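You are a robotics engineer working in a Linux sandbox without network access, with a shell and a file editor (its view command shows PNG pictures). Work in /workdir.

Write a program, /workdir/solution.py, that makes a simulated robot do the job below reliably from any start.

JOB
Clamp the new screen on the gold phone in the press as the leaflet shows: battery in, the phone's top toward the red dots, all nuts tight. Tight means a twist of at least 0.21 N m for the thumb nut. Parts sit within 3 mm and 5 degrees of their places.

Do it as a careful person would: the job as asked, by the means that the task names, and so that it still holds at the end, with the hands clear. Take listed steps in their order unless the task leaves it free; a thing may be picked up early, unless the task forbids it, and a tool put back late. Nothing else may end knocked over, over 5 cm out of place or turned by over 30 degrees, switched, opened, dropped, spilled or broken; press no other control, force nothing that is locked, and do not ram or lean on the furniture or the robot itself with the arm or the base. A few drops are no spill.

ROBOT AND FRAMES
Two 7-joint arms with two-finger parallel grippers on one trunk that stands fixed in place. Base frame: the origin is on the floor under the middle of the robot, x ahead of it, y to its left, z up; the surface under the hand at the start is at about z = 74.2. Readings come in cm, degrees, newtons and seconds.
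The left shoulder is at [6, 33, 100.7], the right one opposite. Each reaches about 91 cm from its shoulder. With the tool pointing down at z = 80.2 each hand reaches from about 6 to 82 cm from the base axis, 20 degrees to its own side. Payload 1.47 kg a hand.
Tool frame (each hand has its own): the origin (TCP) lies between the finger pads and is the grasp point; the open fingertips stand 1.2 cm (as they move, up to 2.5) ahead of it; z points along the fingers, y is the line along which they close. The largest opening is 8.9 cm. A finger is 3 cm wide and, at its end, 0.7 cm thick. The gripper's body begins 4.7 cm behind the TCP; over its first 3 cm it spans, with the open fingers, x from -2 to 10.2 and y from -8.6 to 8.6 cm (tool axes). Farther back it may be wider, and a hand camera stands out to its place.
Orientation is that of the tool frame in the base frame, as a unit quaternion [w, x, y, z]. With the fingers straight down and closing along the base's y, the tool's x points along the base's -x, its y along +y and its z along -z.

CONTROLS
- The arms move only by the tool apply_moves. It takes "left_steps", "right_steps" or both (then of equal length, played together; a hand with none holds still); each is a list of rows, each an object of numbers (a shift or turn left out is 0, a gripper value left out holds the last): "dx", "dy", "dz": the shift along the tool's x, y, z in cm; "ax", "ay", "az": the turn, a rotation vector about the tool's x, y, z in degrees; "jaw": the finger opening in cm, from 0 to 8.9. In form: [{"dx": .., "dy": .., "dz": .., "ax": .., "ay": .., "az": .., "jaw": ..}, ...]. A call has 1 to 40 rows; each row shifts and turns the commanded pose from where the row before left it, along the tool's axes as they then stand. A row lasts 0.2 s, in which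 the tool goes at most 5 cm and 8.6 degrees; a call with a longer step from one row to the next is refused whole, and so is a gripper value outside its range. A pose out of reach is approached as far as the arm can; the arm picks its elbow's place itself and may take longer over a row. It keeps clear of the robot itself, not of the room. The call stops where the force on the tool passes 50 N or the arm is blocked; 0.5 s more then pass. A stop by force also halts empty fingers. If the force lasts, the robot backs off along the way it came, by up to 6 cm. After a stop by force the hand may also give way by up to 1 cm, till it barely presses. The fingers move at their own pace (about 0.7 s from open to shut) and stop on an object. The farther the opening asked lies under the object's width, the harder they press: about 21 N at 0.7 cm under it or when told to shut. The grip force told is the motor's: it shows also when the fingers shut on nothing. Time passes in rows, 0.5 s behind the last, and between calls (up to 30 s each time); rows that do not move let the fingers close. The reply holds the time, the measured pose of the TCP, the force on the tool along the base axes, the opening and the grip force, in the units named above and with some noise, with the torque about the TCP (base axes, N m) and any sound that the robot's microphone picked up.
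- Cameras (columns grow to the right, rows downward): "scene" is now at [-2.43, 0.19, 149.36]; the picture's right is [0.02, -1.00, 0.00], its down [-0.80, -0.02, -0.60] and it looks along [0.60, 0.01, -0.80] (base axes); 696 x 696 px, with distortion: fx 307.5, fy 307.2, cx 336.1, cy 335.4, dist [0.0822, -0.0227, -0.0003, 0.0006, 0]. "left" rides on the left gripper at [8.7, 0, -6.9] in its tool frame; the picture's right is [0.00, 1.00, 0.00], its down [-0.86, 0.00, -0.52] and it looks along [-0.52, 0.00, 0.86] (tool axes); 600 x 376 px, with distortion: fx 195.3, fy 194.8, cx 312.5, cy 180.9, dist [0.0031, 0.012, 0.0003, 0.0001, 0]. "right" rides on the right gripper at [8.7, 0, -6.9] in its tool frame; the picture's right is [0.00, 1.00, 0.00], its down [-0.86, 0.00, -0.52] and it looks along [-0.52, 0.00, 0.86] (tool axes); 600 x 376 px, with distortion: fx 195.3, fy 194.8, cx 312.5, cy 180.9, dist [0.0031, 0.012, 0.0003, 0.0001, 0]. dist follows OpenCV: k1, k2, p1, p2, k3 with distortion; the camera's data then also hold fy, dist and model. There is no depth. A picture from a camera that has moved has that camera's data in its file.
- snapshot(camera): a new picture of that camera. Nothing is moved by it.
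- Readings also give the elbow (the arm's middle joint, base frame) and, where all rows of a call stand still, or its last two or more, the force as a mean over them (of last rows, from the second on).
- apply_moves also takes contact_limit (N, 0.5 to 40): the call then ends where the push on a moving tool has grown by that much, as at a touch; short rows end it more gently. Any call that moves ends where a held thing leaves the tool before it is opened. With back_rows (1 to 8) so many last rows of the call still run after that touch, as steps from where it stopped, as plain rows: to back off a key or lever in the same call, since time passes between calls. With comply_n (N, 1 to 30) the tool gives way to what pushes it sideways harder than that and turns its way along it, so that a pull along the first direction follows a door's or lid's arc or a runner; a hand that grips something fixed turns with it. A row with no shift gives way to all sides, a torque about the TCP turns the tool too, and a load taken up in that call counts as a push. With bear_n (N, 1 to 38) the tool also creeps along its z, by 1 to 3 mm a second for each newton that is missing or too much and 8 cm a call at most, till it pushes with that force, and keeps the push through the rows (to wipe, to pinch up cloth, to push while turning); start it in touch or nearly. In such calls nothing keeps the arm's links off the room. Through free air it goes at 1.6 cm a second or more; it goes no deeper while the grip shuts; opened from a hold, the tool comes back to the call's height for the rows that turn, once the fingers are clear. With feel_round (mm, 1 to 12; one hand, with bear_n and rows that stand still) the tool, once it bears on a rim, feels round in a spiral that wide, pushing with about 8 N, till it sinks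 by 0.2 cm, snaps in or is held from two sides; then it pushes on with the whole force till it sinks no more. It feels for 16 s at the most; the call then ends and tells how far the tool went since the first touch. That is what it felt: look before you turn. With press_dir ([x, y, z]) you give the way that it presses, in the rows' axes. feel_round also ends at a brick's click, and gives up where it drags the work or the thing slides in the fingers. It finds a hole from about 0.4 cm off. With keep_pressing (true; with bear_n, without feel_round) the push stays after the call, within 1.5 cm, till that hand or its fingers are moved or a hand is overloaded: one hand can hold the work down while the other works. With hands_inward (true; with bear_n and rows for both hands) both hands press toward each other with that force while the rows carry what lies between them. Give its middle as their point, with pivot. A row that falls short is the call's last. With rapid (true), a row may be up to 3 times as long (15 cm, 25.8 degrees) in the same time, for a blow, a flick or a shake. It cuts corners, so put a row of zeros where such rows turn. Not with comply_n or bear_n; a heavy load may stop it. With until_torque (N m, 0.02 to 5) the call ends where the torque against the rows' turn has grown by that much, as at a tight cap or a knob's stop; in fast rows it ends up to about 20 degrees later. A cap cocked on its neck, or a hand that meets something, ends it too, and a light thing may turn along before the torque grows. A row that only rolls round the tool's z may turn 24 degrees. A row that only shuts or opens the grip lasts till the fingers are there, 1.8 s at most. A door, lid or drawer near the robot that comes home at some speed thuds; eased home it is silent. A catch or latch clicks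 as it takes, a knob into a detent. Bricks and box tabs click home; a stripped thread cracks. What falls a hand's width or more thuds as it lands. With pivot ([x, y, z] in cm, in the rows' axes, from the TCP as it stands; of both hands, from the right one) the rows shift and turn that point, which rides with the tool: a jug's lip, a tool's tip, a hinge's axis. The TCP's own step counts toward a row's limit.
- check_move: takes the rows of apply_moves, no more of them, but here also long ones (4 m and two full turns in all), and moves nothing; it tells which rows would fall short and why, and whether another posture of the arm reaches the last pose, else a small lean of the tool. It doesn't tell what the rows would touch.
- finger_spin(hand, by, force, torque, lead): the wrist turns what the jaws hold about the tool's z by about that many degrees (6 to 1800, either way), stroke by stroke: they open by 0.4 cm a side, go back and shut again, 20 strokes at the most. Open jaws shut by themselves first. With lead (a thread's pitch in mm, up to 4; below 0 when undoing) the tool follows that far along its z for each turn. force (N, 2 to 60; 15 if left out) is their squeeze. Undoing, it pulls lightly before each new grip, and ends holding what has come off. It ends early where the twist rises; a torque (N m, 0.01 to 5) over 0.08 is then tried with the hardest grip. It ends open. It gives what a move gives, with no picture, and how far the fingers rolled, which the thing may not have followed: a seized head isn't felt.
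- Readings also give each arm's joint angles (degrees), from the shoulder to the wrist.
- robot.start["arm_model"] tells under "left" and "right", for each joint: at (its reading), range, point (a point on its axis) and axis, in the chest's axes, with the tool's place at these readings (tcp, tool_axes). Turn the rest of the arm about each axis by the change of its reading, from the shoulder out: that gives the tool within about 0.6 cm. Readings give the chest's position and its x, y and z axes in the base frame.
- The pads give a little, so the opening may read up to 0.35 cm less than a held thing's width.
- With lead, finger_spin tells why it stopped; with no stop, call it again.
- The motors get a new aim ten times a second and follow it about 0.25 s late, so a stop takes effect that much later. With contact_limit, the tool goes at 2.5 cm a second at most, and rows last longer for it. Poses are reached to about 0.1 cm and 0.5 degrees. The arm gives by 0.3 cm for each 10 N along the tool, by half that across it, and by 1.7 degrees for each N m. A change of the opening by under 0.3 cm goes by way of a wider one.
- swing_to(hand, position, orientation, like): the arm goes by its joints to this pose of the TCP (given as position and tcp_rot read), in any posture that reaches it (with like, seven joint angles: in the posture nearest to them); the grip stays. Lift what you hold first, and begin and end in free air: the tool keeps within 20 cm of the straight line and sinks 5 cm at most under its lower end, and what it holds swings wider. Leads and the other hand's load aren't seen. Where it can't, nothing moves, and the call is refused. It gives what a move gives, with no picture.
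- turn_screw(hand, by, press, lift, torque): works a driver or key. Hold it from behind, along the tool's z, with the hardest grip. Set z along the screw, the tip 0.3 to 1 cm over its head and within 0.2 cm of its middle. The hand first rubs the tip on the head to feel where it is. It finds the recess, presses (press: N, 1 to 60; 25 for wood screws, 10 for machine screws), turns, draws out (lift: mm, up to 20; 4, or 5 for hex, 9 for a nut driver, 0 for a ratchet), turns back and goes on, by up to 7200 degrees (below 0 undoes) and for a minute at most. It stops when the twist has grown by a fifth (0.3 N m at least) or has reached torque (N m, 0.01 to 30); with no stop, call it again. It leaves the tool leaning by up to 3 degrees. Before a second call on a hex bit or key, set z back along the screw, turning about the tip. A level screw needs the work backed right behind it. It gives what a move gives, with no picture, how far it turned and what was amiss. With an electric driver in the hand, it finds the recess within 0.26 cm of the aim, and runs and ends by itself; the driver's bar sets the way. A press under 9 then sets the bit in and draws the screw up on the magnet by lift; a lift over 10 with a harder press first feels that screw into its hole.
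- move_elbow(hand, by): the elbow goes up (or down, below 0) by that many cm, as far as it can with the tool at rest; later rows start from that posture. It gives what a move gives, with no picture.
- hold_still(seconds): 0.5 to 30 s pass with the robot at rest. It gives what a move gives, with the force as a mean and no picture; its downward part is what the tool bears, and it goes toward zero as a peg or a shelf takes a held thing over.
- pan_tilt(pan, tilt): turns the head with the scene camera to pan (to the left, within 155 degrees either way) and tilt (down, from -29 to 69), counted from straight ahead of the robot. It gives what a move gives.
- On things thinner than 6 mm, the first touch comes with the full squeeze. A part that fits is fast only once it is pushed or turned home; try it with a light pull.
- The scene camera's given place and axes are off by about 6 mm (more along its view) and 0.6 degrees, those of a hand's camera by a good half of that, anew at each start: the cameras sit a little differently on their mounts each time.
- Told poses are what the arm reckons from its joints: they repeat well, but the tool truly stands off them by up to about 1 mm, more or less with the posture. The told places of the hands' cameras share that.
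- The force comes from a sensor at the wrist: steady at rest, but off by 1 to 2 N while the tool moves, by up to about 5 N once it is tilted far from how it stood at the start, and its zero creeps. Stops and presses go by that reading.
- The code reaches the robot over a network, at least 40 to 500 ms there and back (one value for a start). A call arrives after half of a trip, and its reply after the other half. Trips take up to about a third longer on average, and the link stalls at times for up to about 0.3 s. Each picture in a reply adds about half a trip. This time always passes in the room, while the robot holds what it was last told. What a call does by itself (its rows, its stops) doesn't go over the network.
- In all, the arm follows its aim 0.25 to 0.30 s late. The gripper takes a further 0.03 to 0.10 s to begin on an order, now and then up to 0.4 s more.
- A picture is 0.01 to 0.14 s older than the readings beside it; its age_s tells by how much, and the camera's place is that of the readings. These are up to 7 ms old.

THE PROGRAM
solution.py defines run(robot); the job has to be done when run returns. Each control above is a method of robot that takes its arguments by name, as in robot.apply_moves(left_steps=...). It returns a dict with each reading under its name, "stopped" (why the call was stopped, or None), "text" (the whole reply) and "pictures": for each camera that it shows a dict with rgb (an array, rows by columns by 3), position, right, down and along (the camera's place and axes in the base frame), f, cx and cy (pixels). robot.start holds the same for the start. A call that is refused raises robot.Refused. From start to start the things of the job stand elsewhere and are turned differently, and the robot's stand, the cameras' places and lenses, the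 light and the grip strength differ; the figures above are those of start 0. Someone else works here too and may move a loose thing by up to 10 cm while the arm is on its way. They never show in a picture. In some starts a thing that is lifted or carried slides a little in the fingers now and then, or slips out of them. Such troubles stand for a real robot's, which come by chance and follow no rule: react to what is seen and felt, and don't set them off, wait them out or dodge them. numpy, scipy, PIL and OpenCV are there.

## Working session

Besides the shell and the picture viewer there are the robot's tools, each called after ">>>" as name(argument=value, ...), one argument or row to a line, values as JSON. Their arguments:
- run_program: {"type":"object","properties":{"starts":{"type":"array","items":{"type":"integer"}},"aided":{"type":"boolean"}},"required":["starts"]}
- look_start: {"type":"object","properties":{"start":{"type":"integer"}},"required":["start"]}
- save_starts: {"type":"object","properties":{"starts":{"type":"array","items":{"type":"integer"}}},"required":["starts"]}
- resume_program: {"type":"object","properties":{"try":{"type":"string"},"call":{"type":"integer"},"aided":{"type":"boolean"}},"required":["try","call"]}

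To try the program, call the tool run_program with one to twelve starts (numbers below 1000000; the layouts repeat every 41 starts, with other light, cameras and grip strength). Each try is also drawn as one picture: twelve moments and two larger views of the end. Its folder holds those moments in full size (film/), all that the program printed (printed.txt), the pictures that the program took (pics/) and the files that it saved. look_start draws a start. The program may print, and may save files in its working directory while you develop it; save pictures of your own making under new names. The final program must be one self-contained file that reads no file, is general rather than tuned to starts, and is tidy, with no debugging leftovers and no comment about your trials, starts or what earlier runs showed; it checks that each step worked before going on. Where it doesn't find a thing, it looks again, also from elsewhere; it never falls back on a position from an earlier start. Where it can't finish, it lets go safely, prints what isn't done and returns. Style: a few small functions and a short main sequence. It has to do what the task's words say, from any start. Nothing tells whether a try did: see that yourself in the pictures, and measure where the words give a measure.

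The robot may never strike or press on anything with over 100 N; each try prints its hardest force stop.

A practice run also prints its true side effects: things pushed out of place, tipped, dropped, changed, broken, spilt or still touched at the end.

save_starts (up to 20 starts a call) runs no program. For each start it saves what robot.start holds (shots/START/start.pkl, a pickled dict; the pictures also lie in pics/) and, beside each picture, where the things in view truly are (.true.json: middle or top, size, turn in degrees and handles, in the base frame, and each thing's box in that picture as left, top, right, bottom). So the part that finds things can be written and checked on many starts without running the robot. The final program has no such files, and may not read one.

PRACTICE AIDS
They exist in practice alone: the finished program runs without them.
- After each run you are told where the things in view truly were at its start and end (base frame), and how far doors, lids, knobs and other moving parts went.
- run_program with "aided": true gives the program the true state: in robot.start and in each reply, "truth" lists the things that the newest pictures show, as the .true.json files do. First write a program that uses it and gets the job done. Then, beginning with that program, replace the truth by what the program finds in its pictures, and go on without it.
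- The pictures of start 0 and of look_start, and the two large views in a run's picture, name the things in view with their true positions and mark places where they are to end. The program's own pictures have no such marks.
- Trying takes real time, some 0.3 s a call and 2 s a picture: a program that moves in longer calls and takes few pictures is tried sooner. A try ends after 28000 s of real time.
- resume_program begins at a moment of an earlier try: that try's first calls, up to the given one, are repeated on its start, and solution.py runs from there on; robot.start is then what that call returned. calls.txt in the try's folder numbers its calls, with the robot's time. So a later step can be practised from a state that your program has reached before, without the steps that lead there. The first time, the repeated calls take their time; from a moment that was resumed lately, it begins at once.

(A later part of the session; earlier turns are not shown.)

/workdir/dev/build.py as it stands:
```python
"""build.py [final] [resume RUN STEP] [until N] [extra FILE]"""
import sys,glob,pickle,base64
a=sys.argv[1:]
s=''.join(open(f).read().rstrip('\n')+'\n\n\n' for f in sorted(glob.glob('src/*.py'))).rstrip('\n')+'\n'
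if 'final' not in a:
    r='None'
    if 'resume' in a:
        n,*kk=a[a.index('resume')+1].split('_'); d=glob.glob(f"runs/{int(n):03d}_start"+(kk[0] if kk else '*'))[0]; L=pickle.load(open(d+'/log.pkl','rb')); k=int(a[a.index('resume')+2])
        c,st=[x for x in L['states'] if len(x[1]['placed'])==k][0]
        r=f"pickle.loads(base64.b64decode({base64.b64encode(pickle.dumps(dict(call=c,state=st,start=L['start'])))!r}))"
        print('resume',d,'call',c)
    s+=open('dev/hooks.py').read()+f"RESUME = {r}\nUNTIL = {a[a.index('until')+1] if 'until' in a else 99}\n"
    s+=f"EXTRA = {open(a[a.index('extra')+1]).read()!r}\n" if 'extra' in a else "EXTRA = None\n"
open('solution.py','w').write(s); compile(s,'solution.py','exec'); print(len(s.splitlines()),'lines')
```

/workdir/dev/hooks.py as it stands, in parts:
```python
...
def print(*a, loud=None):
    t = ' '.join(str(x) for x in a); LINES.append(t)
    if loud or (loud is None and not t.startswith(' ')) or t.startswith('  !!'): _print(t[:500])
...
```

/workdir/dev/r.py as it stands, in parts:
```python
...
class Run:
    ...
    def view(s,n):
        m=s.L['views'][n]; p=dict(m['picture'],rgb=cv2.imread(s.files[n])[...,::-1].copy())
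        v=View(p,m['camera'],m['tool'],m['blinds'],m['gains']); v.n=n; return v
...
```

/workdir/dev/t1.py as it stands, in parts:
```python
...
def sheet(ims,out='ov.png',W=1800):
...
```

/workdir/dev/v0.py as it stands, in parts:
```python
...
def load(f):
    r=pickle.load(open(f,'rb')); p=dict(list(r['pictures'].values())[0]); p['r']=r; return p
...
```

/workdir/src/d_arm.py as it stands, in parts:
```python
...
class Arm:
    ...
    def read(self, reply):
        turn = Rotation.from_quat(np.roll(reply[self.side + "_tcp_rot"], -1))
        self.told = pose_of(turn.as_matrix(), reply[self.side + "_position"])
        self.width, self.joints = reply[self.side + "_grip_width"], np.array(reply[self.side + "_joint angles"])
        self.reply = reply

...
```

```bash
cd /workdir && python - <<'E'
import pickle,numpy as np
np.set_printoptions(precision=1,suppress=True,linewidth=170)
L=pickle.load(open('runs/025_start9/log.pkl','rb'))
print(sum('lean' in c[2] or 'hardest' in c[2] for c in L['calls']), sum('swing_to' in c[1] for c in L['calls']), max(abs(c[4][2]) for c in L['calls']))
for c in L['calls']:
    if 88<=c[0]<=122: print(c[1].split(' w')[0][:90],c[4].round(0))
E
```

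```text
0 34 36.8
#88 t155 r align/move/follow [  3.89 -23.76   3.92  51.47   0.16] [ 13.  33.   1. 102.  -1.  46. -37.]
#89 t158 r take/lower [  3.88 -23.75   2.01  51.47   0.16] [ 13.  35.   1. 102.  -1.  43. -37.]
#90 t159 r take/jaw [  3.88 -23.75   2.01  51.47   0.26] [ 13.  35.   1. 102.  -1.  43. -37.]
#91 t161 r take/move/follow [  3.92 -23.74   4.02  51.47   0.16] [ 13.  33.   1. 102.  -1.  46. -37.]
#92 t164 r insert/travel/follow [ 7.52 -0.14 11.06 89.93  0.16] [ 28.  59.  11.  44.  -9.  78. -55.]
#93 t165 r swing_totravel/straighten/swing [ 7.42 -0.09 10.98 89.93  0.26] [ 31.  58.   4.  46.  -3.  76. -57.]
#94 t166 r insert/travel/follow [ 7.47 -0.05  5.29 89.85  0.46] [ 32.  60.   1.  52.  -1.  68. -58.]
#96 t167 r align/move/follow [ 7.48 -0.15  4.68 89.93  0.26] [ 32.  60.   1.  52.  -1.  68. -58.]
#97 t171 r insert/drop_in/lower [ 7.47 -0.14  3.24 89.93  0.23] [ 32.  61.   1.  52.  -1.  66. -58.]
#98 t172 r let_go/jaw [ 7.48 -0.11  3.13 89.93  0.32] [ 32.  62.   1.  51.  -1.  67. -58.]
#99 t174 r let_go/move/follow [ 7.45 -0.14  5.69 89.93  0.26] [ 31.  60.   2.  50.  -1.  70. -58.]
#100 t175 r check_seat/move/follow [ 7.45 -0.1   8.71 89.93  0.26] [ 31.  59.   2.  47.  -1.  74. -58.]
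#102 t177 r take/jaw [ 7.48 -0.11  8.69 89.93  0.32] [ 31.  59.   2.  47.  -1.  74. -58.]
#103 t181 r take/travel/follow [ 28.22 -31.42   7.55  48.89  39.77] [ -6.  68.  11.  46.  30.  45. -71.]
#104 t182 r swing_totravel/straighten/swing [ 28.15 -31.42   7.38  48.89  40.01] [ -3.  67.   4.  47.  39.  46. -74.]
#106 t185 r take/lower [ 28.2  -31.44   4.24  48.89  40.01] [ -4.  71.   5.  45.  39.  44. -76.]
#108 t187 r take/lower [ 28.15 -31.4    2.32  48.89  40.01] [ -4.  73.   5.  44.  39.  44. -76.]
#109 t189 r take/jaw [ 28.15 -31.4    2.33  48.76  40.03] [ -4.  73.   5.  44.  39.  44. -76.]
#110 t191 r take/move/follow [ 28.19 -31.5    4.33  48.78  39.89] [ -4.  71.   5.  45.  38.  44. -76.]
#111 t194 r put_down/travel/follow [ -2.42 -23.81   5.99  60.62  39.82] [ -14.   17.   24.  131.   74.   25. -120.]
#112 t195 r swing_totravel/straighten/swing [ -2.44 -23.85   6.    60.6   39.97] [  -4.   16.   14.  131.   77.   28. -122.]
#113 t196 r swing_totravel/straighten/swing [ -2.45 -23.79   6.05  60.6   39.97] [   8.   16.    1.  131.   79.   31. -122.]
#114 t197 r put_down/travel/follow [ -2.39 -23.76   4.44  61.18  40.01] [   8.   19.    1.  130.   82.   31. -126.]
#115 t200 r put_down/lower [ -2.39 -23.87   2.52  61.18  40.01] [   7.   22.    2.  129.   85.   30. -130.]
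#116 t201 r put_down/let_go/jaw [ -2.39 -23.87   2.51  61.18  40.01] [   7.   22.    2.  129.   85.   30. -130.]
#117 t202 r let_go/move/follow [ -2.45 -23.82   4.99  61.18  40.01] [   7.   18.    1.  130.   81.   31. -125.]
#118 t204 r take/jaw [ -2.44 -23.81   5.    61.18  40.01] [   7.   18.    1.  130.   81.   31. -125.]
#119 t206 r take/travel/follow [ -2.   -22.97   6.96  61.11   0.11] [ 33.  22. -18. 115.   9.  44. -52.]
#120 t207 r swing_totravel/straighten/swing [ -1.98 -22.99   7.03  61.11   0.  ] [ 15.  21.   1. 115.  -0.  44. -45.]
#122 t209 r take/lower [ -2.03 -22.97   4.07  61.11   0.11] [ 15.  24.   1. 116.  -1.  40. -45.]
```

```bash
cd /workdir && python dev/build.py
```

```text
1386 lines
```

>>> run_program(
  starts=[2,3,5,9,10,11,13,14,16,17,18,19],
)

```text
start 2: the program ran to its end; ended at 1780 s after 638 calls; force stops 0; side effects: none; picture: runs/026_start2/film.png
truly, at the start (base frame, cm): end stop middle [51.8, -17.6, 75.3], turned -40.0 degrees; end stop middle [46.3, 3.0, 75.1], turned -126.0 degrees; silicone pad middle [53.3, 17.4, 75.7], turned -99.0 degrees; silicone pad middle [69.1, 14.9, 75.7], turned -99.0 degrees; open phone middle [54.7, 26.3, 75.7], turned -99.0 degrees; flat battery pack middle [56.1, 35.1, 75.6], turned -99.0 degrees; new screen middle [70.5, 23.8, 75.6], turned -99.0 degrees; press plate middle [71.9, 32.7, 76.0], turned -99.0 degrees; clamp bar middle [37.8, -20.5, 74.6], turned -8.0 degrees; clamp bar middle [74.8, -9.5, 74.8], turned -80.0 degrees; rubber buffer middle [51.2, -33.6, 74.7], turned 173.0 degrees; rubber buffer middle [56.6, -35.3, 74.7], turned 8.0 degrees; rubber buffer middle [56.3, -26.5, 74.7], turned 117.0 degrees; rubber buffer middle [35.2, -26.5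, 74.5], turned 135.0 degrees; thumb nut middle [64.7, -28.4, 74.9], turned 77.0 degrees; thumb nut middle [60.9, -14.4, 74.9], turned 37.0 degrees
truly, at the end (base frame, cm): end stop middle [56.2, -0.5, 76.5], turned 90.0 degrees; end stop middle [69.9, -0.4, 76.5], turned -90.0 degrees; press plate middle [63.0, -0.5, 77.8], turned -90.0 degrees; clamp bar middle [59.2, -0.4, 78.9], turned 90.0 degrees; clamp bar middle [66.9, -0.5, 78.9], turned -90.0 degrees; rubber buffer middle [59.1, -5.2, 80.0], turned 174.0 degrees; rubber buffer middle [66.8, -5.4, 80.0], turned 29.0 degrees; rubber buffer middle [66.9, 4.3, 80.0], turned 24.0 degrees; rubber buffer middle [59.2, 4.4, 80.0], turned 141.0 degrees; thumb nut middle [59.2, -5.3, 81.2], turned 176.0 degrees; thumb nut middle [66.8, 4.3, 81.2], turned 139.0 degrees; thumb nut middle [66.8, -5.3, 81.2], turned 1.0 degrees; thumb nut middle [59.2, 4.3, 81.2], turned 167.0 degrees; green mended phone middle [55.0, -49.0, 82.2], turned -180.0 degrees; parts board middle [62.6, 25.0, 74.8], turned -99.0 degrees; purple mended phone middle [59.0, -49.0, 82.2], turned -180.0 degrees
  !! take: the fingers did not get the rubber buffer
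Trying again: the fingers did not get the rubber buffer
 found rubber buffer [-16.82 -33.46  -0.38  -8.98   0.  ] 0.81 call 362
end call 638 real 2130

start 3: the program ran to its end; ended at 1865 s after 646 calls; force stops 0; side effects: none; picture: runs/026_start3/film.png
truly, at the start (base frame, cm): end stop middle [58.1, -26.6, 75.3], turned -102.0 degrees; end stop middle [44.1, -4.0, 75.3], turned -170.0 degrees; silicone pad middle [54.4, 11.4, 75.7], turned -92.0 degrees; silicone pad middle [70.4, 10.9, 75.7], turned -92.0 degrees; open phone middle [54.7, 20.4, 75.8], turned -92.0 degrees; flat battery pack middle [55.0, 29.4, 75.7], turned -92.0 degrees; new screen middle [70.7, 19.9, 75.6], turned -92.0 degrees; press plate middle [71.0, 28.9, 76.0], turned -92.0 degrees; clamp bar middle [77.6, -46.5, 74.8], turned -6.0 degrees; clamp bar middle [70.5, -21.6, 74.8], turned -83.0 degrees; rubber buffer middle [46.9, -29.0, 74.7], turned -70.0 degrees; rubber buffer middle [52.2, -15.2, 74.7], turned -17.0 degrees; rubber buffer middle [45.4, -15.0, 74.7], turned -134.0 degrees; rubber buffer middle [83.5, -32.4, 74.5], turned 80.0 degrees; thumb nut middle [35.6, -14.8, 74.7], turned 81.0 degrees; thumb nut middle [65.2, -44.4, 74.9], turned -161.0 degrees
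truly, at the end (base frame, cm): end stop middle [51.2, -5.5, 76.5], turned 90.0 degrees; end stop middle [64.9, -5.4, 76.5], turned -90.0 degrees; press plate middle [58.1, -5.4, 77.8], turned -90.0 degrees; clamp bar middle [54.2, -5.4, 78.9], turned 90.0 degrees; clamp bar middle [61.8, -5.5, 78.9], turned 90.0 degrees; rubber buffer middle [61.9, -10.2, 80.0], turned -55.0 degrees; thumb nut middle [54.2, -10.3, 81.2], turned 165.0 degrees; thumb nut middle [54.2, -0.7, 81.2], turned -149.0 degrees; thumb nut middle [61.8, -0.7, 81.2], turned -99.0 degrees; thumb nut middle [61.8, -10.3, 81.2], turned 114.0 degrees; green mended phone middle [50.0, -54.0, 82.2], turned -180.0 degrees; purple mended phone middle [54.0, -54.0, 82.2], turned -180.0 degrees; parts board middle [62.7, 20.2, 74.8], turned -92.0 degrees; red mended phone middle [58.0, -54.0, 82.2], turned -180.0 degrees; blue mended phone middle [62.0, -54.0, 82.2], turned -180.0 degrees; phone stand middle [58.0, -54.0, 75.9], turned -90.0 degrees
  !! take: the end stop is not where it was seen
Trying again: the end stop is not where it was seen
 found end stop [ -3.66 -24.63   1.07  81.6    0.  ] 0.97 call 115
  !! insert: the rubber buffer has moved in the fingers
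Trying again: the rubber buffer has moved in the fingers
 found rubber buffer [ -9.77 -14.89  -0.15  -0.31   0.  ] 0.85 call 351
end call 646 real 2173

start 5: the program ran to its end; ended at 1286 s after 540 calls; force stops 0; side effects: none; picture: runs/026_start5/film.png
truly, at the start (base frame, cm): end stop middle [48.8, -21.0, 75.3], turned -157.0 degrees; end stop middle [45.7, -10.7, 75.1], turned 27.0 degrees; silicone pad middle [50.7, 15.1, 75.7], turned -79.0 degrees; silicone pad middle [66.3, 18.3, 75.7], turned -78.0 degrees; open phone middle [48.9, 23.9, 75.7], turned -79.0 degrees; flat battery pack middle [47.1, 32.7, 75.6], turned -78.0 degrees; new screen middle [64.5, 27.1, 75.6], turned -78.0 degrees; press plate middle [62.8, 35.9, 76.0], turned -78.0 degrees; clamp bar middle [62.6, -18.5, 74.8], turned 98.0 degrees; clamp bar middle [71.6, -31.3, 74.8], turned 35.0 degrees; rubber buffer middle [43.7, -35.6, 74.5], turned 149.0 degrees; rubber buffer middle [84.4, -31.3, 74.5], turned 45.0 degrees; rubber buffer middle [52.3, 7.9, 74.7], turned -28.0 degrees; rubber buffer middle [79.7, -13.2, 74.7], turned 5.0 degrees; thumb nut middle [55.9, -9.2, 74.9], turned 99.0 degrees; thumb nut middle [70.3, -17.6, 74.9], turned -21.0 degrees
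truly, at the end (base frame, cm): end stop middle [48.9, -21.0, 75.3], turned -159.0 degrees; end stop middle [48.9, -6.3, 75.9], turned 73.0 degrees; silicone pad middle [50.7, 15.1, 75.7], turned -79.0 degrees; silicone pad middle [66.3, 18.3, 75.7], turned -78.0 degrees; open phone middle [48.9, 23.9, 75.7], turned -79.0 degrees; flat battery pack middle [47.1, 32.7, 75.6], turned -78.0 degrees; new screen middle [64.5, 27.1, 75.6], turned -78.0 degrees; press plate middle [62.8, 35.9, 76.0], turned -78.0 degrees; clamp bar middle [62.6, -18.5, 74.8], turned 98.0 degrees; clamp bar middle [71.6, -31.3, 74.8], turned 35.0 degrees; rubber buffer middle [43.7, -35.6, 74.5], turned 149.0 degrees; rubber buffer middle [84.4, -31.3, 74.5], turned 45.0 degrees; rubber buffer middle [52.3, 7.9, 74.7], turned -28.0 degrees; rubber buffer middle [79.7, -13.2, 74.7], turned 5.0 degrees; thumb nut middle [55.9, -9.2, 74.9], turned 98.0 degrees; thumb nut middle [70.3, -17.6, 74.9], turned -21.0 degrees
  !! insert: stopped in row 14 (left hand): the held thing left the tool; the commanded pose is now the measured one
Trying again: stopped in row 14 (left hand): the held thing left the tool; the commanded pose is now the measured one
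 found end stop [-13.38 -20.87   2.08  22.62   5.64] 0.6 call 94
Trying again: stopped in row 1 (right hand): the held thing left the tool; the commanded pose is now the measured one
  !! look_for: the end stop is not to be seen
Trying again: the end stop is not to be seen
 found end stop [ 21.3  -12.12   0.8  -90.15  57.04] 0.61 call 250
  !! plan: no grip reaches the end stop
Trying again: no grip reaches the end stop
  !! look_for: the end stop is not to be seen
Trying again: the end stop is not to be seen
  !! look_for: the end stop is not to be seen
Trying again: the end stop is not to be seen
  !! look_for: the end stop is not to be seen
Trying again: the end stop is not to be seen
  !! look_for: the end stop is not to be seen
Trying again: the end stop is not to be seen
The job is not done: the end stop is not in place
end call 540 real 1682

start 9: the program ran to its end; ended at 1529 s after 604 calls; force stops 0; side effects: none; picture: runs/026_start9/film.png
truly, at the start (base frame, cm): end stop middle [86.5, -25.6, 75.1], turned -131.0 degrees; end stop middle [61.6, -18.7, 75.3], turned -129.0 degrees; silicone pad middle [47.9, 20.5, 75.7], turned -77.0 degrees; silicone pad middle [63.5, 24.0, 75.7], turned -77.0 degrees; open phone middle [46.0, 29.2, 75.7], turned -77.0 degrees; flat battery pack middle [44.0, 38.0, 75.6], turned -77.0 degrees; new screen middle [61.6, 32.8, 75.6], turned -77.0 degrees; press plate middle [59.6, 41.5, 76.0], turned -77.0 degrees; clamp bar middle [69.5, -3.5, 74.8], turned 76.0 degrees; clamp bar middle [70.4, -18.6, 74.8], turned 113.0 degrees; rubber buffer middle [37.4, 6.4, 74.5], turned -131.0 degrees; rubber buffer middle [69.1, -31.9, 74.7], turned 39.0 degrees; rubber buffer middle [41.5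, -0.7, 74.5], turned 143.0 degrees; rubber buffer middle [77.5, -23.3, 74.7], turned -9.0 degrees; thumb nut middle [63.2, -29.0, 74.9], turned 116.0 degrees; thumb nut middle [62.8, -6.1, 74.9], turned 47.0 degrees
truly, at the end (base frame, cm): end stop middle [51.2, 4.5, 76.5], turned 90.0 degrees; end stop middle [64.9, 4.5, 76.5], turned -90.0 degrees; silicone pad middle [58.0, 4.5, 75.6], turned -90.0 degrees; silicone pad middle [58.1, 4.4, 77.1], turned -90.0 degrees; open phone middle [58.0, 4.5, 76.2], turned -90.0 degrees; new screen middle [58.1, 4.5, 76.7], turned -90.0 degrees; press plate middle [58.1, 4.5, 77.8], turned -90.0 degrees; clamp bar middle [61.9, 4.4, 78.9], turned 90.0 degrees; clamp bar middle [54.3, 4.6, 78.9], turned -90.0 degrees; rubber buffer middle [54.2, -0.3, 80.0], turned -131.0 degrees; rubber buffer middle [61.8, 9.2, 80.0], turned 114.0 degrees; thumb nut middle [54.2, 9.3, 81.2], turned -143.0 degrees; thumb nut middle [61.8, 9.3, 81.2], turned 103.0 degrees; thumb nut middle [61.8, -0.3, 81.2], turned -55.0 degrees; thumb nut middle [54.2, -0.3, 81.2], turned -131.0 degrees; green mended phone middle [50.0, -44.0, 82.2], turned -180.0 degrees
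  !! take: the fingers did not get the clamp bar
Trying again: the fingers did not get the clamp bar
 found clamp bar [  6.09 -20.24  -0.07 -68.     4.54] 0.95 call 314
end call 604 real 1943

start 10: the program ran to its end; ended at 1668 s after 610 calls; force stops 0; side effects: none; picture: runs/026_start10/film.png
truly, at the start (base frame, cm): end stop middle [54.5, -27.2, 75.3], turned 47.0 degrees; end stop middle [42.6, 13.4, 75.3], turned 128.0 degrees; silicone pad middle [44.4, 31.8, 75.7], turned -114.0 degrees; silicone pad middle [59.0, 25.4, 75.7], turned -114.0 degrees; open phone middle [48.0, 40.0, 75.7], turned -114.0 degrees; flat battery pack middle [51.7, 48.3, 75.6], turned -114.0 degrees; new screen middle [62.7, 33.6, 75.6], turned -114.0 degrees; press plate middle [66.3, 41.8, 76.0], turned -114.0 degrees; clamp bar middle [37.6, -29.0, 74.6], turned -67.0 degrees; clamp bar middle [43.2, -0.9, 74.7], turned 64.0 degrees; rubber buffer middle [62.6, -2.6, 74.7], turned -27.0 degrees; rubber buffer middle [62.5, -21.7, 74.7], turned 101.0 degrees; rubber buffer middle [62.3, -17.6, 74.7], turned -99.0 degrees; rubber buffer middle [75.2, -28.2, 74.6], turned 153.0 degrees; thumb nut middle [67.0, -9.4, 74.9], turned 90.0 degrees; thumb nut middle [52.1, -12.2, 74.9], turned -30.0 degrees
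truly, at the end (base frame, cm): end stop middle [51.2, 9.5, 76.5], turned 90.0 degrees; end stop middle [64.9, 9.5, 76.5], turned -90.0 degrees; press plate middle [58.1, 9.5, 77.8], turned -90.0 degrees; clamp bar middle [54.1, 9.4, 78.9], turned 90.0 degrees; clamp bar middle [61.8, 9.6, 78.9], turned 91.0 degrees; rubber buffer middle [61.7, 14.4, 80.0], turned -30.0 degrees; rubber buffer middle [61.9, 4.7, 80.0], turned 120.0 degrees; rubber buffer middle [54.2, 4.6, 80.0], turned -87.0 degrees; rubber buffer middle [54.2, 14.2, 80.0], turned 172.0 degrees; thumb nut middle [61.8, 4.7, 81.2], turned 177.0 degrees; thumb nut middle [54.2, 4.7, 81.2], turned 41.0 degrees; thumb nut middle [61.8, 14.3, 81.2], turned 116.0 degrees; thumb nut middle [54.2, 14.3, 81.2], turned 61.0 degrees; green mended phone middle [50.0, -39.0, 82.2], turned -180.0 degrees; parts board middle [55.3, 36.8, 74.8], turned -114.0 degrees; purple mended phone middle [54.0, -39.0, 82.2], turned -180.0 degrees
  !! take: stopped in row 4 (left hand): the held thing left the tool; the commanded pose is now the measured one
Trying again: stopped in row 4 (left hand): the held thing left the tool; the commanded pose is now the measured one
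 found end stop [-16.22   3.14   0.91 -54.8    0.  ] 0.92 call 92
  !! insert: stopped in row 7 (right hand): the held thing left the tool; the commanded pose is now the measured one
Trying again: stopped in row 7 (right hand): the held thing left the tool; the commanded pose is now the measured one
 found thumb nut [  9.03 -19.04   0.32  -1.76   0.  ] 0.99 call 527
end call 610 real 2016

start 11: the program ran to its end; ended at 1518 s after 550 calls; force stops 0; side effects: none; picture: runs/026_start11/film.png
truly, at the start (base frame, cm): end stop middle [39.7, -3.3, 75.1], turned 28.0 degrees; end stop middle [50.9, -5.3, 75.3], turned -9.0 degrees; silicone pad middle [53.5, 17.1, 75.7], turned -81.0 degrees; silicone pad middle [69.3, 19.6, 75.7], turned -81.0 degrees; open phone middle [52.1, 26.0, 75.8], turned -81.0 degrees; flat battery pack middle [50.7, 34.9, 75.7], turned -81.0 degrees; new screen middle [67.9, 28.5, 75.6], turned -81.0 degrees; press plate middle [66.5, 37.4, 76.0], turned -81.0 degrees; clamp bar middle [78.1, -30.1, 74.8], turned -94.0 degrees; clamp bar middle [57.1, -19.6, 74.8], turned 71.0 degrees; rubber buffer middle [53.0, -31.9, 74.7], turned 170.0 degrees; rubber buffer middle [45.9, -36.2, 74.7], turned -1.0 degrees; rubber buffer middle [65.5, -6.1, 74.7], turned -177.0 degrees; rubber buffer middle [62.6, -17.9, 74.7], turned 0.0 degrees; thumb nut middle [66.2, -13.4, 74.9], turned 150.0 degrees; thumb nut middle [46.4, -22.0, 74.9], turned 149.0 degrees
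truly, at the end (base frame, cm): end stop middle [51.1, 4.4, 76.5], turned 90.0 degrees; end stop middle [64.9, 4.5, 76.5], turned -90.0 degrees; silicone pad middle [58.0, 4.4, 77.1], turned -90.0 degrees; press plate middle [58.0, 4.5, 77.8], turned -90.0 degrees; clamp bar middle [54.2, 4.6, 78.9], turned -90.0 degrees; clamp bar middle [61.8, 4.6, 78.9], turned 90.0 degrees; rubber buffer middle [54.3, 9.3, 80.0], turned 104.0 degrees; rubber buffer middle [61.9, 9.3, 80.0], turned -140.0 degrees; rubber buffer middle [54.2, -0.3, 80.0], turned 14.0 degrees; thumb nut middle [54.2, -0.3, 81.2], turned -126.0 degrees; thumb nut middle [61.8, -0.3, 81.2], turned -126.0 degrees; thumb nut middle [54.2, 9.3, 81.2], turned 102.0 degrees; thumb nut middle [61.8, 9.3, 81.2], turned 147.0 degrees; green mended phone middle [50.0, -44.0, 82.2], turned -180.0 degrees; purple mended phone middle [54.0, -44.0, 82.2], turned -180.0 degrees; parts board middle [60.0, 27.2, 74.8], turned -81.0 degrees
end call 550 real 1857

start 13: the program ran to its end; ended at 1686 s after 573 calls; force stops 0; side effects: none; picture: runs/026_start13/film.png
truly, at the start (base frame, cm): end stop middle [45.8, -14.8, 75.3], turned 156.0 degrees; end stop middle [55.2, -18.9, 75.3], turned -70.0 degrees; silicone pad middle [54.1, 14.8, 75.8], turned -81.0 degrees; silicone pad middle [69.8, 17.4, 75.8], turned -81.0 degrees; open phone middle [52.6, 23.7, 75.9], turned -81.0 degrees; flat battery pack middle [51.1, 32.6, 75.7], turned -81.0 degrees; new screen middle [68.4, 26.3, 75.6], turned -81.0 degrees; press plate middle [66.9, 35.2, 75.9], turned -81.0 degrees; clamp bar middle [65.8, -21.4, 74.8], turned -105.0 degrees; clamp bar middle [85.5, -30.3, 74.6],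 turned 1.0 degrees; rubber buffer middle [74.3, -9.5, 74.7], turned -140.0 degrees; rubber buffer middle [34.0, -11.7, 74.5], turned 1.0 degrees; rubber buffer middle [45.7, -30.4, 74.7], turned -70.0 degrees; rubber buffer middle [71.4, -24.5, 74.7], turned 49.0 degrees; thumb nut middle [66.5, -31.4, 74.9], turned 114.0 degrees; thumb nut middle [40.2, -28.0, 74.7], turned 136.0 degrees
truly, at the end (base frame, cm): end stop middle [51.2, -0.5, 76.5], turned 90.0 degrees; end stop middle [64.9, -0.5, 76.5], turned -90.0 degrees; press plate middle [58.1, -0.5, 77.8], turned -90.0 degrees; clamp bar middle [61.8, -0.5, 78.9], turned -90.0 degrees; clamp bar middle [54.3, -0.5, 78.9], turned 90.0 degrees; rubber buffer middle [54.3, -5.2, 80.0], turned -5.0 degrees; rubber buffer middle [54.3, 4.3, 80.0], turned -50.0 degrees; thumb nut middle [61.8, -5.3, 81.2], turned -143.0 degrees; thumb nut middle [54.2, 4.3, 81.2], turned -120.0 degrees; thumb nut middle [61.8, 4.3, 81.2], turned -126.0 degrees; thumb nut middle [54.2, -5.3, 81.2], turned 154.0 degrees; green mended phone middle [50.0, -49.0, 82.2], turned -180.0 degrees; parts board middle [60.5, 25.0, 74.8], turned -81.0 degrees; purple mended phone middle [54.0, -49.0, 82.2], turned -180.0 degrees; red mended phone middle [58.0, -49.0, 82.2], turned -180.0 degrees; blue mended phone middle [62.0, -49.0, 82.2], turned -180.0 degrees
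  !! take: something is in the way to the clamp bar
Trying again: something is in the way to the clamp bar
 found clamp bar [ 27.49 -29.92  -0.33   0.57   0.  ] 1.0 call 303
end call 573 real 1947

start 14: the program ran to its end; ended at 482 s after 292 calls; force stops 0; side effects: none; picture: runs/026_start14/film.png
truly, at the start (base frame, cm): end stop middle [51.2, -16.1, 75.3], turned 47.0 degrees; end stop middle [71.0, 8.1, 75.3], turned -55.0 degrees; silicone pad middle [49.9, 23.1, 75.8], turned -95.0 degrees; silicone pad middle [65.9, 21.6, 75.8], turned -95.0 degrees; open phone middle [50.8, 32.1, 75.8], turned -95.0 degrees; flat battery pack middle [51.6, 41.1, 75.7], turned -95.0 degrees; new screen middle [66.7, 30.6, 75.6], turned -95.0 degrees; press plate middle [67.6, 39.5, 76.0], turned -95.0 degrees; clamp bar middle [40.9, 9.7, 74.6], turned -97.0 degrees; clamp bar middle [63.8, -27.1, 74.8], turned -83.0 degrees; rubber buffer middle [73.7, -0.9, 74.7], turned -136.0 degrees; rubber buffer middle [74.0, -33.8, 74.7], turned 68.0 degrees; rubber buffer middle [46.9, 2.6, 74.7], turned 109.0 degrees; rubber buffer middle [37.5, -19.2, 74.5], turned 59.0 degrees; thumb nut middle [43.3, -16.1, 74.7], turned -86.0 degrees; thumb nut middle [78.7, -34.1, 74.7], turned -24.0 degrees
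truly, at the end (base frame, cm): end stop middle [51.1, 4.5, 76.5], turned 90.0 degrees; end stop middle [64.9, 4.6, 76.5], turned -90.0 degrees; silicone pad middle [49.9, 23.1, 75.8], turned -95.0 degrees; open phone middle [58.1, 4.6, 76.2], turned -90.0 degrees; flat battery pack middle [57.5, 4.5, 76.5], turned -90.0 degrees; new screen middle [66.7, 30.6, 75.6], turned -95.0 degrees; press plate middle [67.6, 39.5, 76.0], turned -95.0 degrees; clamp bar middle [40.9, 9.7, 74.6], turned -97.0 degrees; clamp bar middle [63.8, -27.1, 74.8], turned -83.0 degrees; rubber buffer middle [73.7, -0.9, 74.7], turned -136.0 degrees; rubber buffer middle [74.0, -33.8, 74.7], turned 68.0 degrees; rubber buffer middle [46.9, 2.6, 74.7], turned 109.0 degrees; rubber buffer middle [37.5, -19.2, 74.5], turned 59.0 degrees; thumb nut middle [43.3, -16.1, 74.7], turned -86.0 degrees; thumb nut middle [78.7, -34.1, 74.7], turned -24.0 degrees; thumb nut middle [45.7, -8.0, 74.9], turned -70.0 degrees
Trying again: the battery is not down in its bay
 found battery [-0.45  0.    1.21 -0.63  9.05] 0.94 call 218
  !! take: something is in the way to the battery
Trying again: something is in the way to the battery
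 found battery [-0.51 -0.02  1.36 -0.49  6.6 ] 0.95 call 236
  !! take: something is in the way to the battery
Trying again: something is in the way to the battery
 found battery [-0.46 -0.07  1.19 -0.03  8.75] 0.93 call 253
  !! take: something is in the way to the battery
Trying again: something is in the way to the battery
 found battery [-0.49 -0.08  1.16 -0.53  6.44] 0.86 call 270
  !! plan: no grip reaches the battery
Trying again: no grip reaches the battery
 found battery [-0.49 -0.03  1.29 -0.44  6.83] 0.96 call 274
  !! take: something is in the way to the battery
Trying again: something is in the way to the battery
 found battery [-0.45 -0.    1.24 -0.55  6.39] 0.95 call 286
  !! plan: no grip reaches the battery
Trying again: no grip reaches the battery
 found battery [-0.46 -0.05  1.27 -0.31  7.88] 0.96 call 290
  !! plan: no grip reaches the battery
Trying again: no grip reaches the battery
The job is not done: the battery is not in place
end call 292 real 660

start 16: the program ran to its end; ended at 1703 s after 613 calls; force stops 0; side effects: none; picture: runs/026_start16/film.png
truly, at the start (base frame, cm): end stop middle [38.6, -20.2, 75.1], turned 124.0 degrees; end stop middle [59.0, -9.1, 75.3], turned 166.0 degrees; silicone pad middle [54.9, 22.8, 75.8], turned -104.0 degrees; silicone pad middle [70.4, 18.9, 75.8], turned -104.0 degrees; open phone middle [57.1, 31.6, 75.8], turned -104.0 degrees; flat battery pack middle [59.3, 40.3, 75.7], turned -104.0 degrees; new screen middle [72.6, 27.6, 75.6], turned -104.0 degrees; press plate middle [74.8, 36.4, 76.0], turned -104.0 degrees; clamp bar middle [61.0, -32.6, 74.8], turned -16.0 degrees; clamp bar middle [47.9, 0.0, 74.6], turned -78.0 degrees; rubber buffer middle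 [58.4, -3.5, 74.7], turned -12.0 degrees; rubber buffer middle [78.9, -21.3, 74.7], turned -21.0 degrees; rubber buffer middle [67.4, -6.2, 74.7], turned -67.0 degrees; rubber buffer middle [54.8, -15.8, 74.7], turned -49.0 degrees; thumb nut middle [76.5, -12.3, 74.9], turned 16.0 degrees; thumb nut middle [62.7, -17.7, 74.9], turned 18.0 degrees
truly, at the end (base frame, cm): end stop middle [56.1, 4.5, 76.5], turned 90.0 degrees; end stop middle [69.9, 4.5, 76.5], turned -90.0 degrees; press plate middle [63.1, 4.5, 77.8], turned -90.0 degrees; clamp bar middle [59.2, 4.5, 78.9], turned 89.0 degrees; clamp bar middle [66.8, 4.5, 78.9], turned -90.0 degrees; rubber buffer middle [66.8, 9.3, 80.0], turned 49.0 degrees; rubber buffer middle [59.3, 9.3, 80.0], turned -6.0 degrees; rubber buffer middle [59.1, -0.3, 80.0], turned -96.0 degrees; rubber buffer middle [66.9, -0.2, 80.0], turned -50.0 degrees; thumb nut middle [66.8, 9.3, 81.2], turned 23.0 degrees; thumb nut middle [59.2, -0.3, 81.2], turned 103.0 degrees; thumb nut middle [66.8, -0.3, 81.2], turned -74.0 degrees; thumb nut middle [88.0, -19.3, 74.7], turned 59.0 degrees; green mended phone middle [55.0, -44.0, 82.2], turned -180.0 degrees; parts board middle [64.8, 29.6, 74.8], turned -104.0 degrees; purple mended phone middle [59.0, -44.0, 82.2], turned -180.0 degrees
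  !! insert: stopped in row 15 (left hand): the held thing left the tool; the commanded pose is now the measured one
Trying again: stopped in row 15 (left hand): the held thing left the tool; the commanded pose is now the measured one
 found phone [ -0.92   0.24   2.08 -13.97   9.  ] 0.88 call 161
  !! insert: no free way for the left hand
Trying again: no free way for the left hand
 found phone [ -5.97  26.93   0.65 -13.81   0.  ] 0.92 call 185
  !! insert: stopped in row 9 (left hand): the held thing left the tool; the commanded pose is now the measured one
Trying again: stopped in row 9 (left hand): the held thing left the tool; the commanded pose is now the measured one
 found thumb nut [-15.06 -14.81   0.08  -0.01   0.  ] 1.0 call 458
  !! plan: no grip reaches the thumb nut
Trying again: no grip reaches the thumb nut
 found thumb nut [ 25.04 -23.82   0.11  -0.     0.  ] 0.99 call 587
  !! plan: no grip reaches the thumb nut
Trying again: no grip reaches the thumb nut
 found thumb nut [ 25.03 -23.83   0.14   0.     0.  ] 0.99 call 591
  !! plan: no grip reaches the thumb nut
Trying again: no grip reaches the thumb nut
 found thumb nut [ 25.04 -23.81   0.12   0.     0.  ] 0.98 call 595
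  !! plan: no grip reaches the thumb nut
Trying again: no grip reaches the thumb nut
 found thumb nut [ 25.04 -23.84   0.09  -0.     0.  ] 0.98 call 599
  !! plan: no grip reaches the thumb nut
Trying again: no grip reaches the thumb nut
 found thumb nut [ 25.02 -23.82   0.11   0.     0.  ] 0.98 call 603
  !! plan: no grip reaches the thumb nut
Trying again: no grip reaches the thumb nut
 found thumb nut [ 25.01 -23.85   0.1    0.1    0.  ] 0.99 call 607
  !! plan: no grip reaches the thumb nut
Trying again: no grip reaches the thumb nut
 found thumb nut [ 25.04 -23.84   0.09   0.     0.  ] 0.99 call 611
  !! plan: no grip reaches the thumb nut
Trying again: no grip reaches the thumb nut
The job is not done: the thumb nut is not in place
end call 613 real 1954

start 17: the program ran to its end; ended at 1590 s after 579 calls; force stops 0; side effects: none; picture: runs/026_start17/film.png
truly, at the start (base frame, cm): end stop middle [51.3, -22.9, 75.3], turned 10.0 degrees; end stop middle [40.4, -11.1, 75.1], turned -66.0 degrees; silicone pad middle [50.3, 24.6, 75.8], turned -107.0 degrees; silicone pad middle [65.5, 19.8, 75.8], turned -107.0 degrees; open phone middle [52.9, 33.2, 75.8], turned -107.0 degrees; flat battery pack middle [55.6, 41.8, 75.7], turned -107.0 degrees; new screen middle [68.2, 28.4, 75.6], turned -107.0 degrees; press plate middle [70.9, 37.0, 76.0], turned -107.0 degrees; clamp bar middle [79.5, -20.5, 74.8], turned -3.0 degrees; clamp bar middle [66.9, -19.8, 74.8], turned -105.0 degrees; rubber buffer middle [53.2, -5.2, 74.7], turned 15.0 degrees; rubber buffer middle [61.4, -26.7, 74.7], turned 118.0 degrees; rubber buffer middle [79.5, -25.3, 74.5], turned -38.0 degrees; rubber buffer middle [52.2, -12.6, 74.7], turned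 164.0 degrees; thumb nut middle [73.4, -2.2, 74.9], turned -94.0 degrees; thumb nut middle [72.8, -10.9, 74.9], turned -72.0 degrees
truly, at the end (base frame, cm): end stop middle [51.2, 4.5, 76.5], turned 90.0 degrees; end stop middle [64.9, 4.5, 76.5], turned -90.0 degrees; press plate middle [58.1, 4.5, 77.8], turned -90.0 degrees; clamp bar middle [54.1, 4.4, 78.9], turned 90.0 degrees; clamp bar middle [61.8, 4.6, 78.9], turned -90.0 degrees; rubber buffer middle [61.9, 9.3, 80.0], turned -6.0 degrees; rubber buffer middle [61.8, -0.3, 80.0], turned 131.0 degrees; rubber buffer middle [54.2, 9.2, 80.0], turned -21.0 degrees; rubber buffer middle [54.2, -0.4, 80.0], turned 171.0 degrees; thumb nut middle [54.2, -0.3, 81.2], turned 8.0 degrees; thumb nut middle [61.8, -0.3, 81.2], turned 0.0 degrees; thumb nut middle [54.2, 9.3, 81.2], turned -123.0 degrees; thumb nut middle [61.8, 9.3, 81.2], turned -133.0 degrees; green mended phone middle [50.0, -44.0, 82.2], turned -180.0 degrees; parts board middle [60.6, 30.8, 74.8], turned -107.0 degrees; purple mended phone middle [54.0, -44.0, 82.2], turned -180.0 degrees
end call 579 real 1931

start 18: the program ran to its end; ended at 1682 s after 675 calls; force stops 0; side effects: none; picture: runs/026_start18/film.png
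truly, at the start (base frame, cm): end stop middle [74.3, -31.0, 75.3], turned -5.0 degrees; end stop middle [38.1, 3.8, 75.1], turned 137.0 degrees; silicone pad middle [52.5, 22.0, 75.8], turned -96.0 degrees; silicone pad middle [68.4, 20.2, 75.8], turned -96.0 degrees; open phone middle [53.5, 31.0, 75.8], turned -96.0 degrees; flat battery pack middle [54.5, 39.9, 75.7], turned -96.0 degrees; new screen middle [69.4, 29.2, 75.6], turned -96.0 degrees; press plate middle [70.4, 38.1, 76.0], turned -96.0 degrees; clamp bar middle [56.0, -27.3, 74.8], turned -13.0 degrees; clamp bar middle [68.7, -11.9, 74.8], turned -109.0 degrees; rubber buffer middle [71.8, -24.3, 74.7], turned -44.0 degrees; rubber buffer middle [53.4, -3.3, 74.7], turned 35.0 degrees; rubber buffer middle [71.1, 0.6, 74.7], turned -34.0 degrees; rubber buffer middle [47.8, 5.4, 74.7], turned 113.0 degrees; thumb nut middle [51.6, -34.9, 74.9], turned -121.0 degrees; thumb nut middle [34.2, -8.3, 74.7], turned 0.0 degrees
truly, at the end (base frame, cm): end stop middle [74.3, -31.0, 75.3], turned -5.0 degrees; end stop middle [42.4, 7.9, 75.8], turned -56.0 degrees; silicone pad middle [52.5, 22.0, 75.8], turned -96.0 degrees; silicone pad middle [68.4, 20.2, 75.8], turned -96.0 degrees; open phone middle [53.5, 31.0, 75.8], turned -96.0 degrees; flat battery pack middle [54.5, 39.9, 75.7], turned -96.0 degrees; new screen middle [69.4, 29.2, 75.6], turned -96.0 degrees; press plate middle [70.4, 38.1, 76.0], turned -96.0 degrees; clamp bar middle [56.0, -27.3, 74.8], turned -13.0 degrees; clamp bar middle [68.7, -11.9, 74.8], turned -109.0 degrees; rubber buffer middle [71.8, -24.3, 74.7], turned -44.0 degrees; rubber buffer middle [53.4, -3.3, 74.7], turned 35.0 degrees; rubber buffer middle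 [71.1, 0.6, 74.7], turned -34.0 degrees; rubber buffer middle [47.8, 5.4, 74.7], turned 113.0 degrees; thumb nut middle [51.6, -34.9, 74.9], turned -121.0 degrees; thumb nut middle [34.2, -8.3, 74.7], turned 0.0 degrees
  !! insert: stopped in row 15 (left hand): the held thing left the tool; the commanded pose is now the measured one
Trying again: stopped in row 15 (left hand): the held thing left the tool; the commanded pose is now the measured one
  !! look_for: the end stop is not to be seen
Trying again: the end stop is not to be seen
  !! look_for: the end stop is not to be seen
Trying again: the end stop is not to be seen
  !! look_for: the end stop is not to be seen
Trying again: the end stop is not to be seen
  !! look_for: the end stop is not to be seen
Trying again: the end stop is not to be seen
  !! look_for: the end stop is not to be seen
Trying again: the end stop is not to be seen
  !! look_for: the end stop is not to be seen
Trying again: the end stop is not to be seen
  !! look_for: the end stop is not to be seen
Trying again: the end stop is not to be seen
The job is not done: the end stop is not in place
end call 675 real 1965

start 19: the program ran to its end; ended at 1552 s after 630 calls; force stops 0; side effects: none; picture: runs/026_start19/film.png
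truly, at the start (base frame, cm): end stop middle [56.0, -8.5, 75.3], turned -43.0 degrees; end stop middle [61.9, -28.1, 75.3], turned -8.0 degrees; silicone pad middle [45.0, 21.7, 75.7], turned -109.0 degrees; silicone pad middle [60.1, 16.4, 75.7], turned -109.0 degrees; open phone middle [47.9, 30.2, 75.8], turned -109.0 degrees; flat battery pack middle [50.9, 38.7, 75.7], turned -109.0 degrees; new screen middle [63.0, 24.9, 75.6], turned -109.0 degrees; press plate middle [66.0, 33.4, 76.0], turned -109.0 degrees; clamp bar middle [64.7, -15.4, 74.8], turned -88.0 degrees; clamp bar middle [71.6, -17.6, 74.8], turned -92.0 degrees; rubber buffer middle [71.3, -3.8, 74.7], turned -33.0 degrees; rubber buffer middle [58.1, -34.1, 74.7], turned -47.0 degrees; rubber buffer middle [38.5, -2.2, 74.5], turned 18.0 degrees; rubber buffer middle [86.6, -21.8, 74.5], turned 163.0 degrees; thumb nut middle [52.5, -20.3, 74.9], turned -157.0 degrees; thumb nut middle [65.4, -4.4, 74.9], turned 122.0 degrees
truly, at the end (base frame, cm): end stop middle [64.9, 4.5, 76.5], turned -90.0 degrees; end stop middle [51.1, 4.5, 76.5], turned 90.0 degrees; silicone pad middle [58.1, 4.5, 77.1], turned -90.0 degrees; silicone pad middle [58.1, 4.5, 75.6], turned -90.0 degrees; open phone middle [58.1, 4.5, 76.2], turned -90.0 degrees; new screen middle [58.1, 4.4, 76.7], turned -90.0 degrees; press plate middle [58.0, 4.5, 77.8], turned -90.0 degrees; clamp bar middle [61.8, 4.6, 78.9], turned -90.0 degrees; clamp bar middle [54.2, 4.6, 78.9], turned -90.0 degrees; rubber buffer middle [54.2, -0.2, 80.0], turned 37.0 degrees; rubber buffer middle [61.8, -0.3, 80.0], turned 173.0 degrees; thumb nut middle [61.8, -0.3, 81.2], turned -63.0 degrees; thumb nut middle [54.2, -0.3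, 81.2], turned 121.0 degrees; thumb nut middle [54.2, 9.3, 81.2], turned -167.0 degrees; thumb nut middle [61.8, 9.3, 81.2], turned 78.0 degrees; green mended phone middle [50.0, -44.0, 82.2], turned -180.0 degrees
  !! take: the fingers did not get the rubber buffer
Trying again: the fingers did not get the rubber buffer
 found rubber buffer [ 23.22 -27.28  -0.35  -9.3    0.  ] 0.87 call 371
  !! insert: stopped in row 2 (right hand): the held thing left the tool; the commanded pose is now the measured one
Trying again: stopped in row 2 (right hand): the held thing left the tool; the commanded pose is now the measured one
 found thumb nut [ -5.69 -24.65   0.19   0.02   0.  ] 1.0 call 543
end call 630 real 1996
```

```bash
cd /workdir && python dev/r.py 26_18 calls 80 95 | cut -c1-170; python dev/r.py 26_5 calls 82 100 | cut -c1-170; python - <<'E'
exec(open('dev/r.py').read().split("if __name__")[0])
for r in ('26_18','26_5'):
    R=Run(r); print([(n,v['who']) for n,v in R.L['views'].items() if 80<n<110])
E
```

```text
#80 t165 l take/travel/follow [-20.27  -0.86   6.78 -43.31   0.46] w3.96 g0.0 F[0.4, -0.2, -0.2] T[0.01, 0.05, 0.0]
#81 t167 l swing_totravel/straighten/swing [-20.25  -1.06   7.02 -43.31   0.36] w3.96 g0.1 F[0.0, -0.2, 0.0] T[0.02, 0.01, 0.0]
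#83 t168 l align/move/follow [-20.26  -1.16   6.88 -43.31   0.36] w3.96 g0.0 F[0.3, -0.2, -0.2] T[0.01, 0.04, 0.0]
#84 t170 l take/lower [-20.22  -1.13   3.81 -43.31   0.11] w3.96 g0.0 F[0.1, 0.0, -0.4] T[-0.01, 0.02, 0.0]
#86 t172 l align/move/follow [-20.34  -1.16   3.84 -43.31   0.16] w3.96 g0.1 F[0.2, -0.4, -0.5] T[0.05, 0.03, 0.0]
#87 t175 l take/lower [-20.34  -1.17   1.84 -43.31   0.16] w3.96 g0.1 F[0.6, -0.1, -0.2] T[0.0, 0.09, -0.01]
#88 t177 l take/jaw [-20.36  -1.16   1.82 -43.31   0.16] w2.39 g20.7 F[0.3, -0.2, -0.1] T[0.01, 0.07, -0.01]
#89 t178 l take/move/follow [-20.3   -1.18   3.81 -43.31   0.16] w2.39 g21.1 F[0.2, -0.3, -0.9] T[0.03, 0.03, -0.01]
#90 t182 l insert/travel/follow [-4.38 -0.42 10.83 33.36  0.34] w1.57 g0.0 F[0.1, 0.1, -0.3] T[0.0, 0.02, 0.01] STOP row 15 (left hand): the held thing left the tool
#91 t184 l look_for/look_over/jaw [-4.42 -0.5  10.85 33.11  0.34] w8.84 g0.1 F[0.3, -0.2, -0.6] T[0.01, 0.04, 0.0]
#92 t186 l look_over/travel/follow [-8.41 -5.47 14.95 -0.24 20.04] w8.84 g0.0 F[0.2, 0.2, 0.1] T[-0.05, 0.03, 0.0]
#93 t188 l swing_totravel/straighten/swing [-8.39 -5.44 15.01 -0.12 20.04] w8.84 g0.1 F[0.2, 0.0, -0.2] T[-0.02, 0.02, 0.01]
#95 t190 l look_over/travel/follow [-8.39  4.64 15.02  0.02 20.15] w8.84 g0.0 F[0.2, -0.2, 0.1] T[0.01, 0.03, 0.01]
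#82 t164 l take/lower [-17.49  -9.62   2.05  26.52   7.95] w4.01 g0.0 F[-0.7, -0.3, 0.2] T[0.04, -0.11, -0.01]
#83 t165 l take/jaw [-17.52  -9.65   2.05  26.43   7.9 ] w2.4 g25.0 F[-0.4, -0.1, 0.1] T[0.01, -0.11, -0.01]
#84 t166 l take/move/follow [-17.51  -9.56   3.99  26.53   7.93] w2.4 g24.7 F[-0.6, 0.0, -0.2] T[-0.01, -0.09, -0.02]
#85 t170 l insert/travel/follow [ -2.96  -3.85  10.99 -40.7    7.98] w1.61 g0.1 F[0.2, 1.6, -0.4] T[-0.15, -0.05, -0.03] STOP row 14 (left hand): the held thing left the 
#86 t172 l look_for/look_over/jaw [ -3.14  -4.09  10.99 -40.85   8.02] w8.88 g0.1 F[-0.6, -0.2, 0.1] T[0.04, -0.11, 0.0]
#87 t174 l look_over/travel/follow [-7.16 -9.09 15.07  0.27 20.15] w8.88 g0.0 F[-0.6, -0.2, 0.2] T[0.03, -0.09, -0.01]
#89 t177 l look_over/travel/follow [-7.2   0.83 15.02 -0.07 20.15] w8.88 g0.1 F[-0.6, 0.4, 0.5] T[-0.05, -0.07, -0.05]
#91 t184 l look_over/travel/follow [ -4.25 -16.31  15.04   0.03  20.04] w8.88 g0.1 F[-0.4, -0.1, 0.0] T[0.01, -0.09, -0.03]
#93 t186 l look_over/travel/follow [-4.25 -6.23 14.98 -0.07 20.15] w8.88 g0.0 F[-0.7, -0.2, -0.1] T[0.03, -0.1, -0.01]
#95 t193 r take/jaw [-22.03 -39.99  27.     0.08   0.  ] w3.96 g0.0 F[-0.3, 0.3, -0.1] T[-0.05, -0.05, 0.01]
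#96 t197 l travel/travel/follow [-2.2  32.76 25.94 -0.23  0.34] w8.88 g0.0 F[-0.4, 0.2, -0.2] T[-0.04, -0.07, -0.01]
#97 t198 l swing_totravel/straighten/swing [-2.03 33.04 26.   -0.23  0.26] w8.88 g0.1 F[-0.9, 0.5, 0.3] T[-0.07, -0.14, -0.01]
#98 t202 r take/travel/follow [-13.42 -20.79   8.12  22.68   5.74] w3.96 g0.0 F[-0.2, 0.0, 0.4] T[-0.01, -0.03, 0.01]
#99 t203 r swing_totravel/straighten/swing [-13.49 -20.89   8.11  22.68   5.86] w3.96 g0.1 F[0.1, 0.3, -0.2] T[-0.06, 0.01, 0.01]
[(82, 'take'), (85, 'take'), (94, 'look_over'), (97, 'look_over'), (100, 'look_over'), (102, 'look_over'), (108, 'look_over')]
[(81, 'take'), (88, 'look_over'), (90, 'look_over'), (92, 'look_over'), (94, 'look_over'), (100, 'take'), (103, 'take')]
```

```bash
cd /workdir && python - <<'E'
exec(open('dev/r.py').read().split("if __name__")[0])
ims=[]
for r,ns in (('26_18',(85,94,97)),('26_5',(88,90,92))):
    R=Run(r)
    for n in ns:
        im=R.view(n).picture['rgb'][...,::-1].copy(); cv2.putText(im,f'{r} {n}',(4,368),0,.5,(255,0,255)); ims.append(im)
sheet(ims)
E
```

```text
(no output)
```

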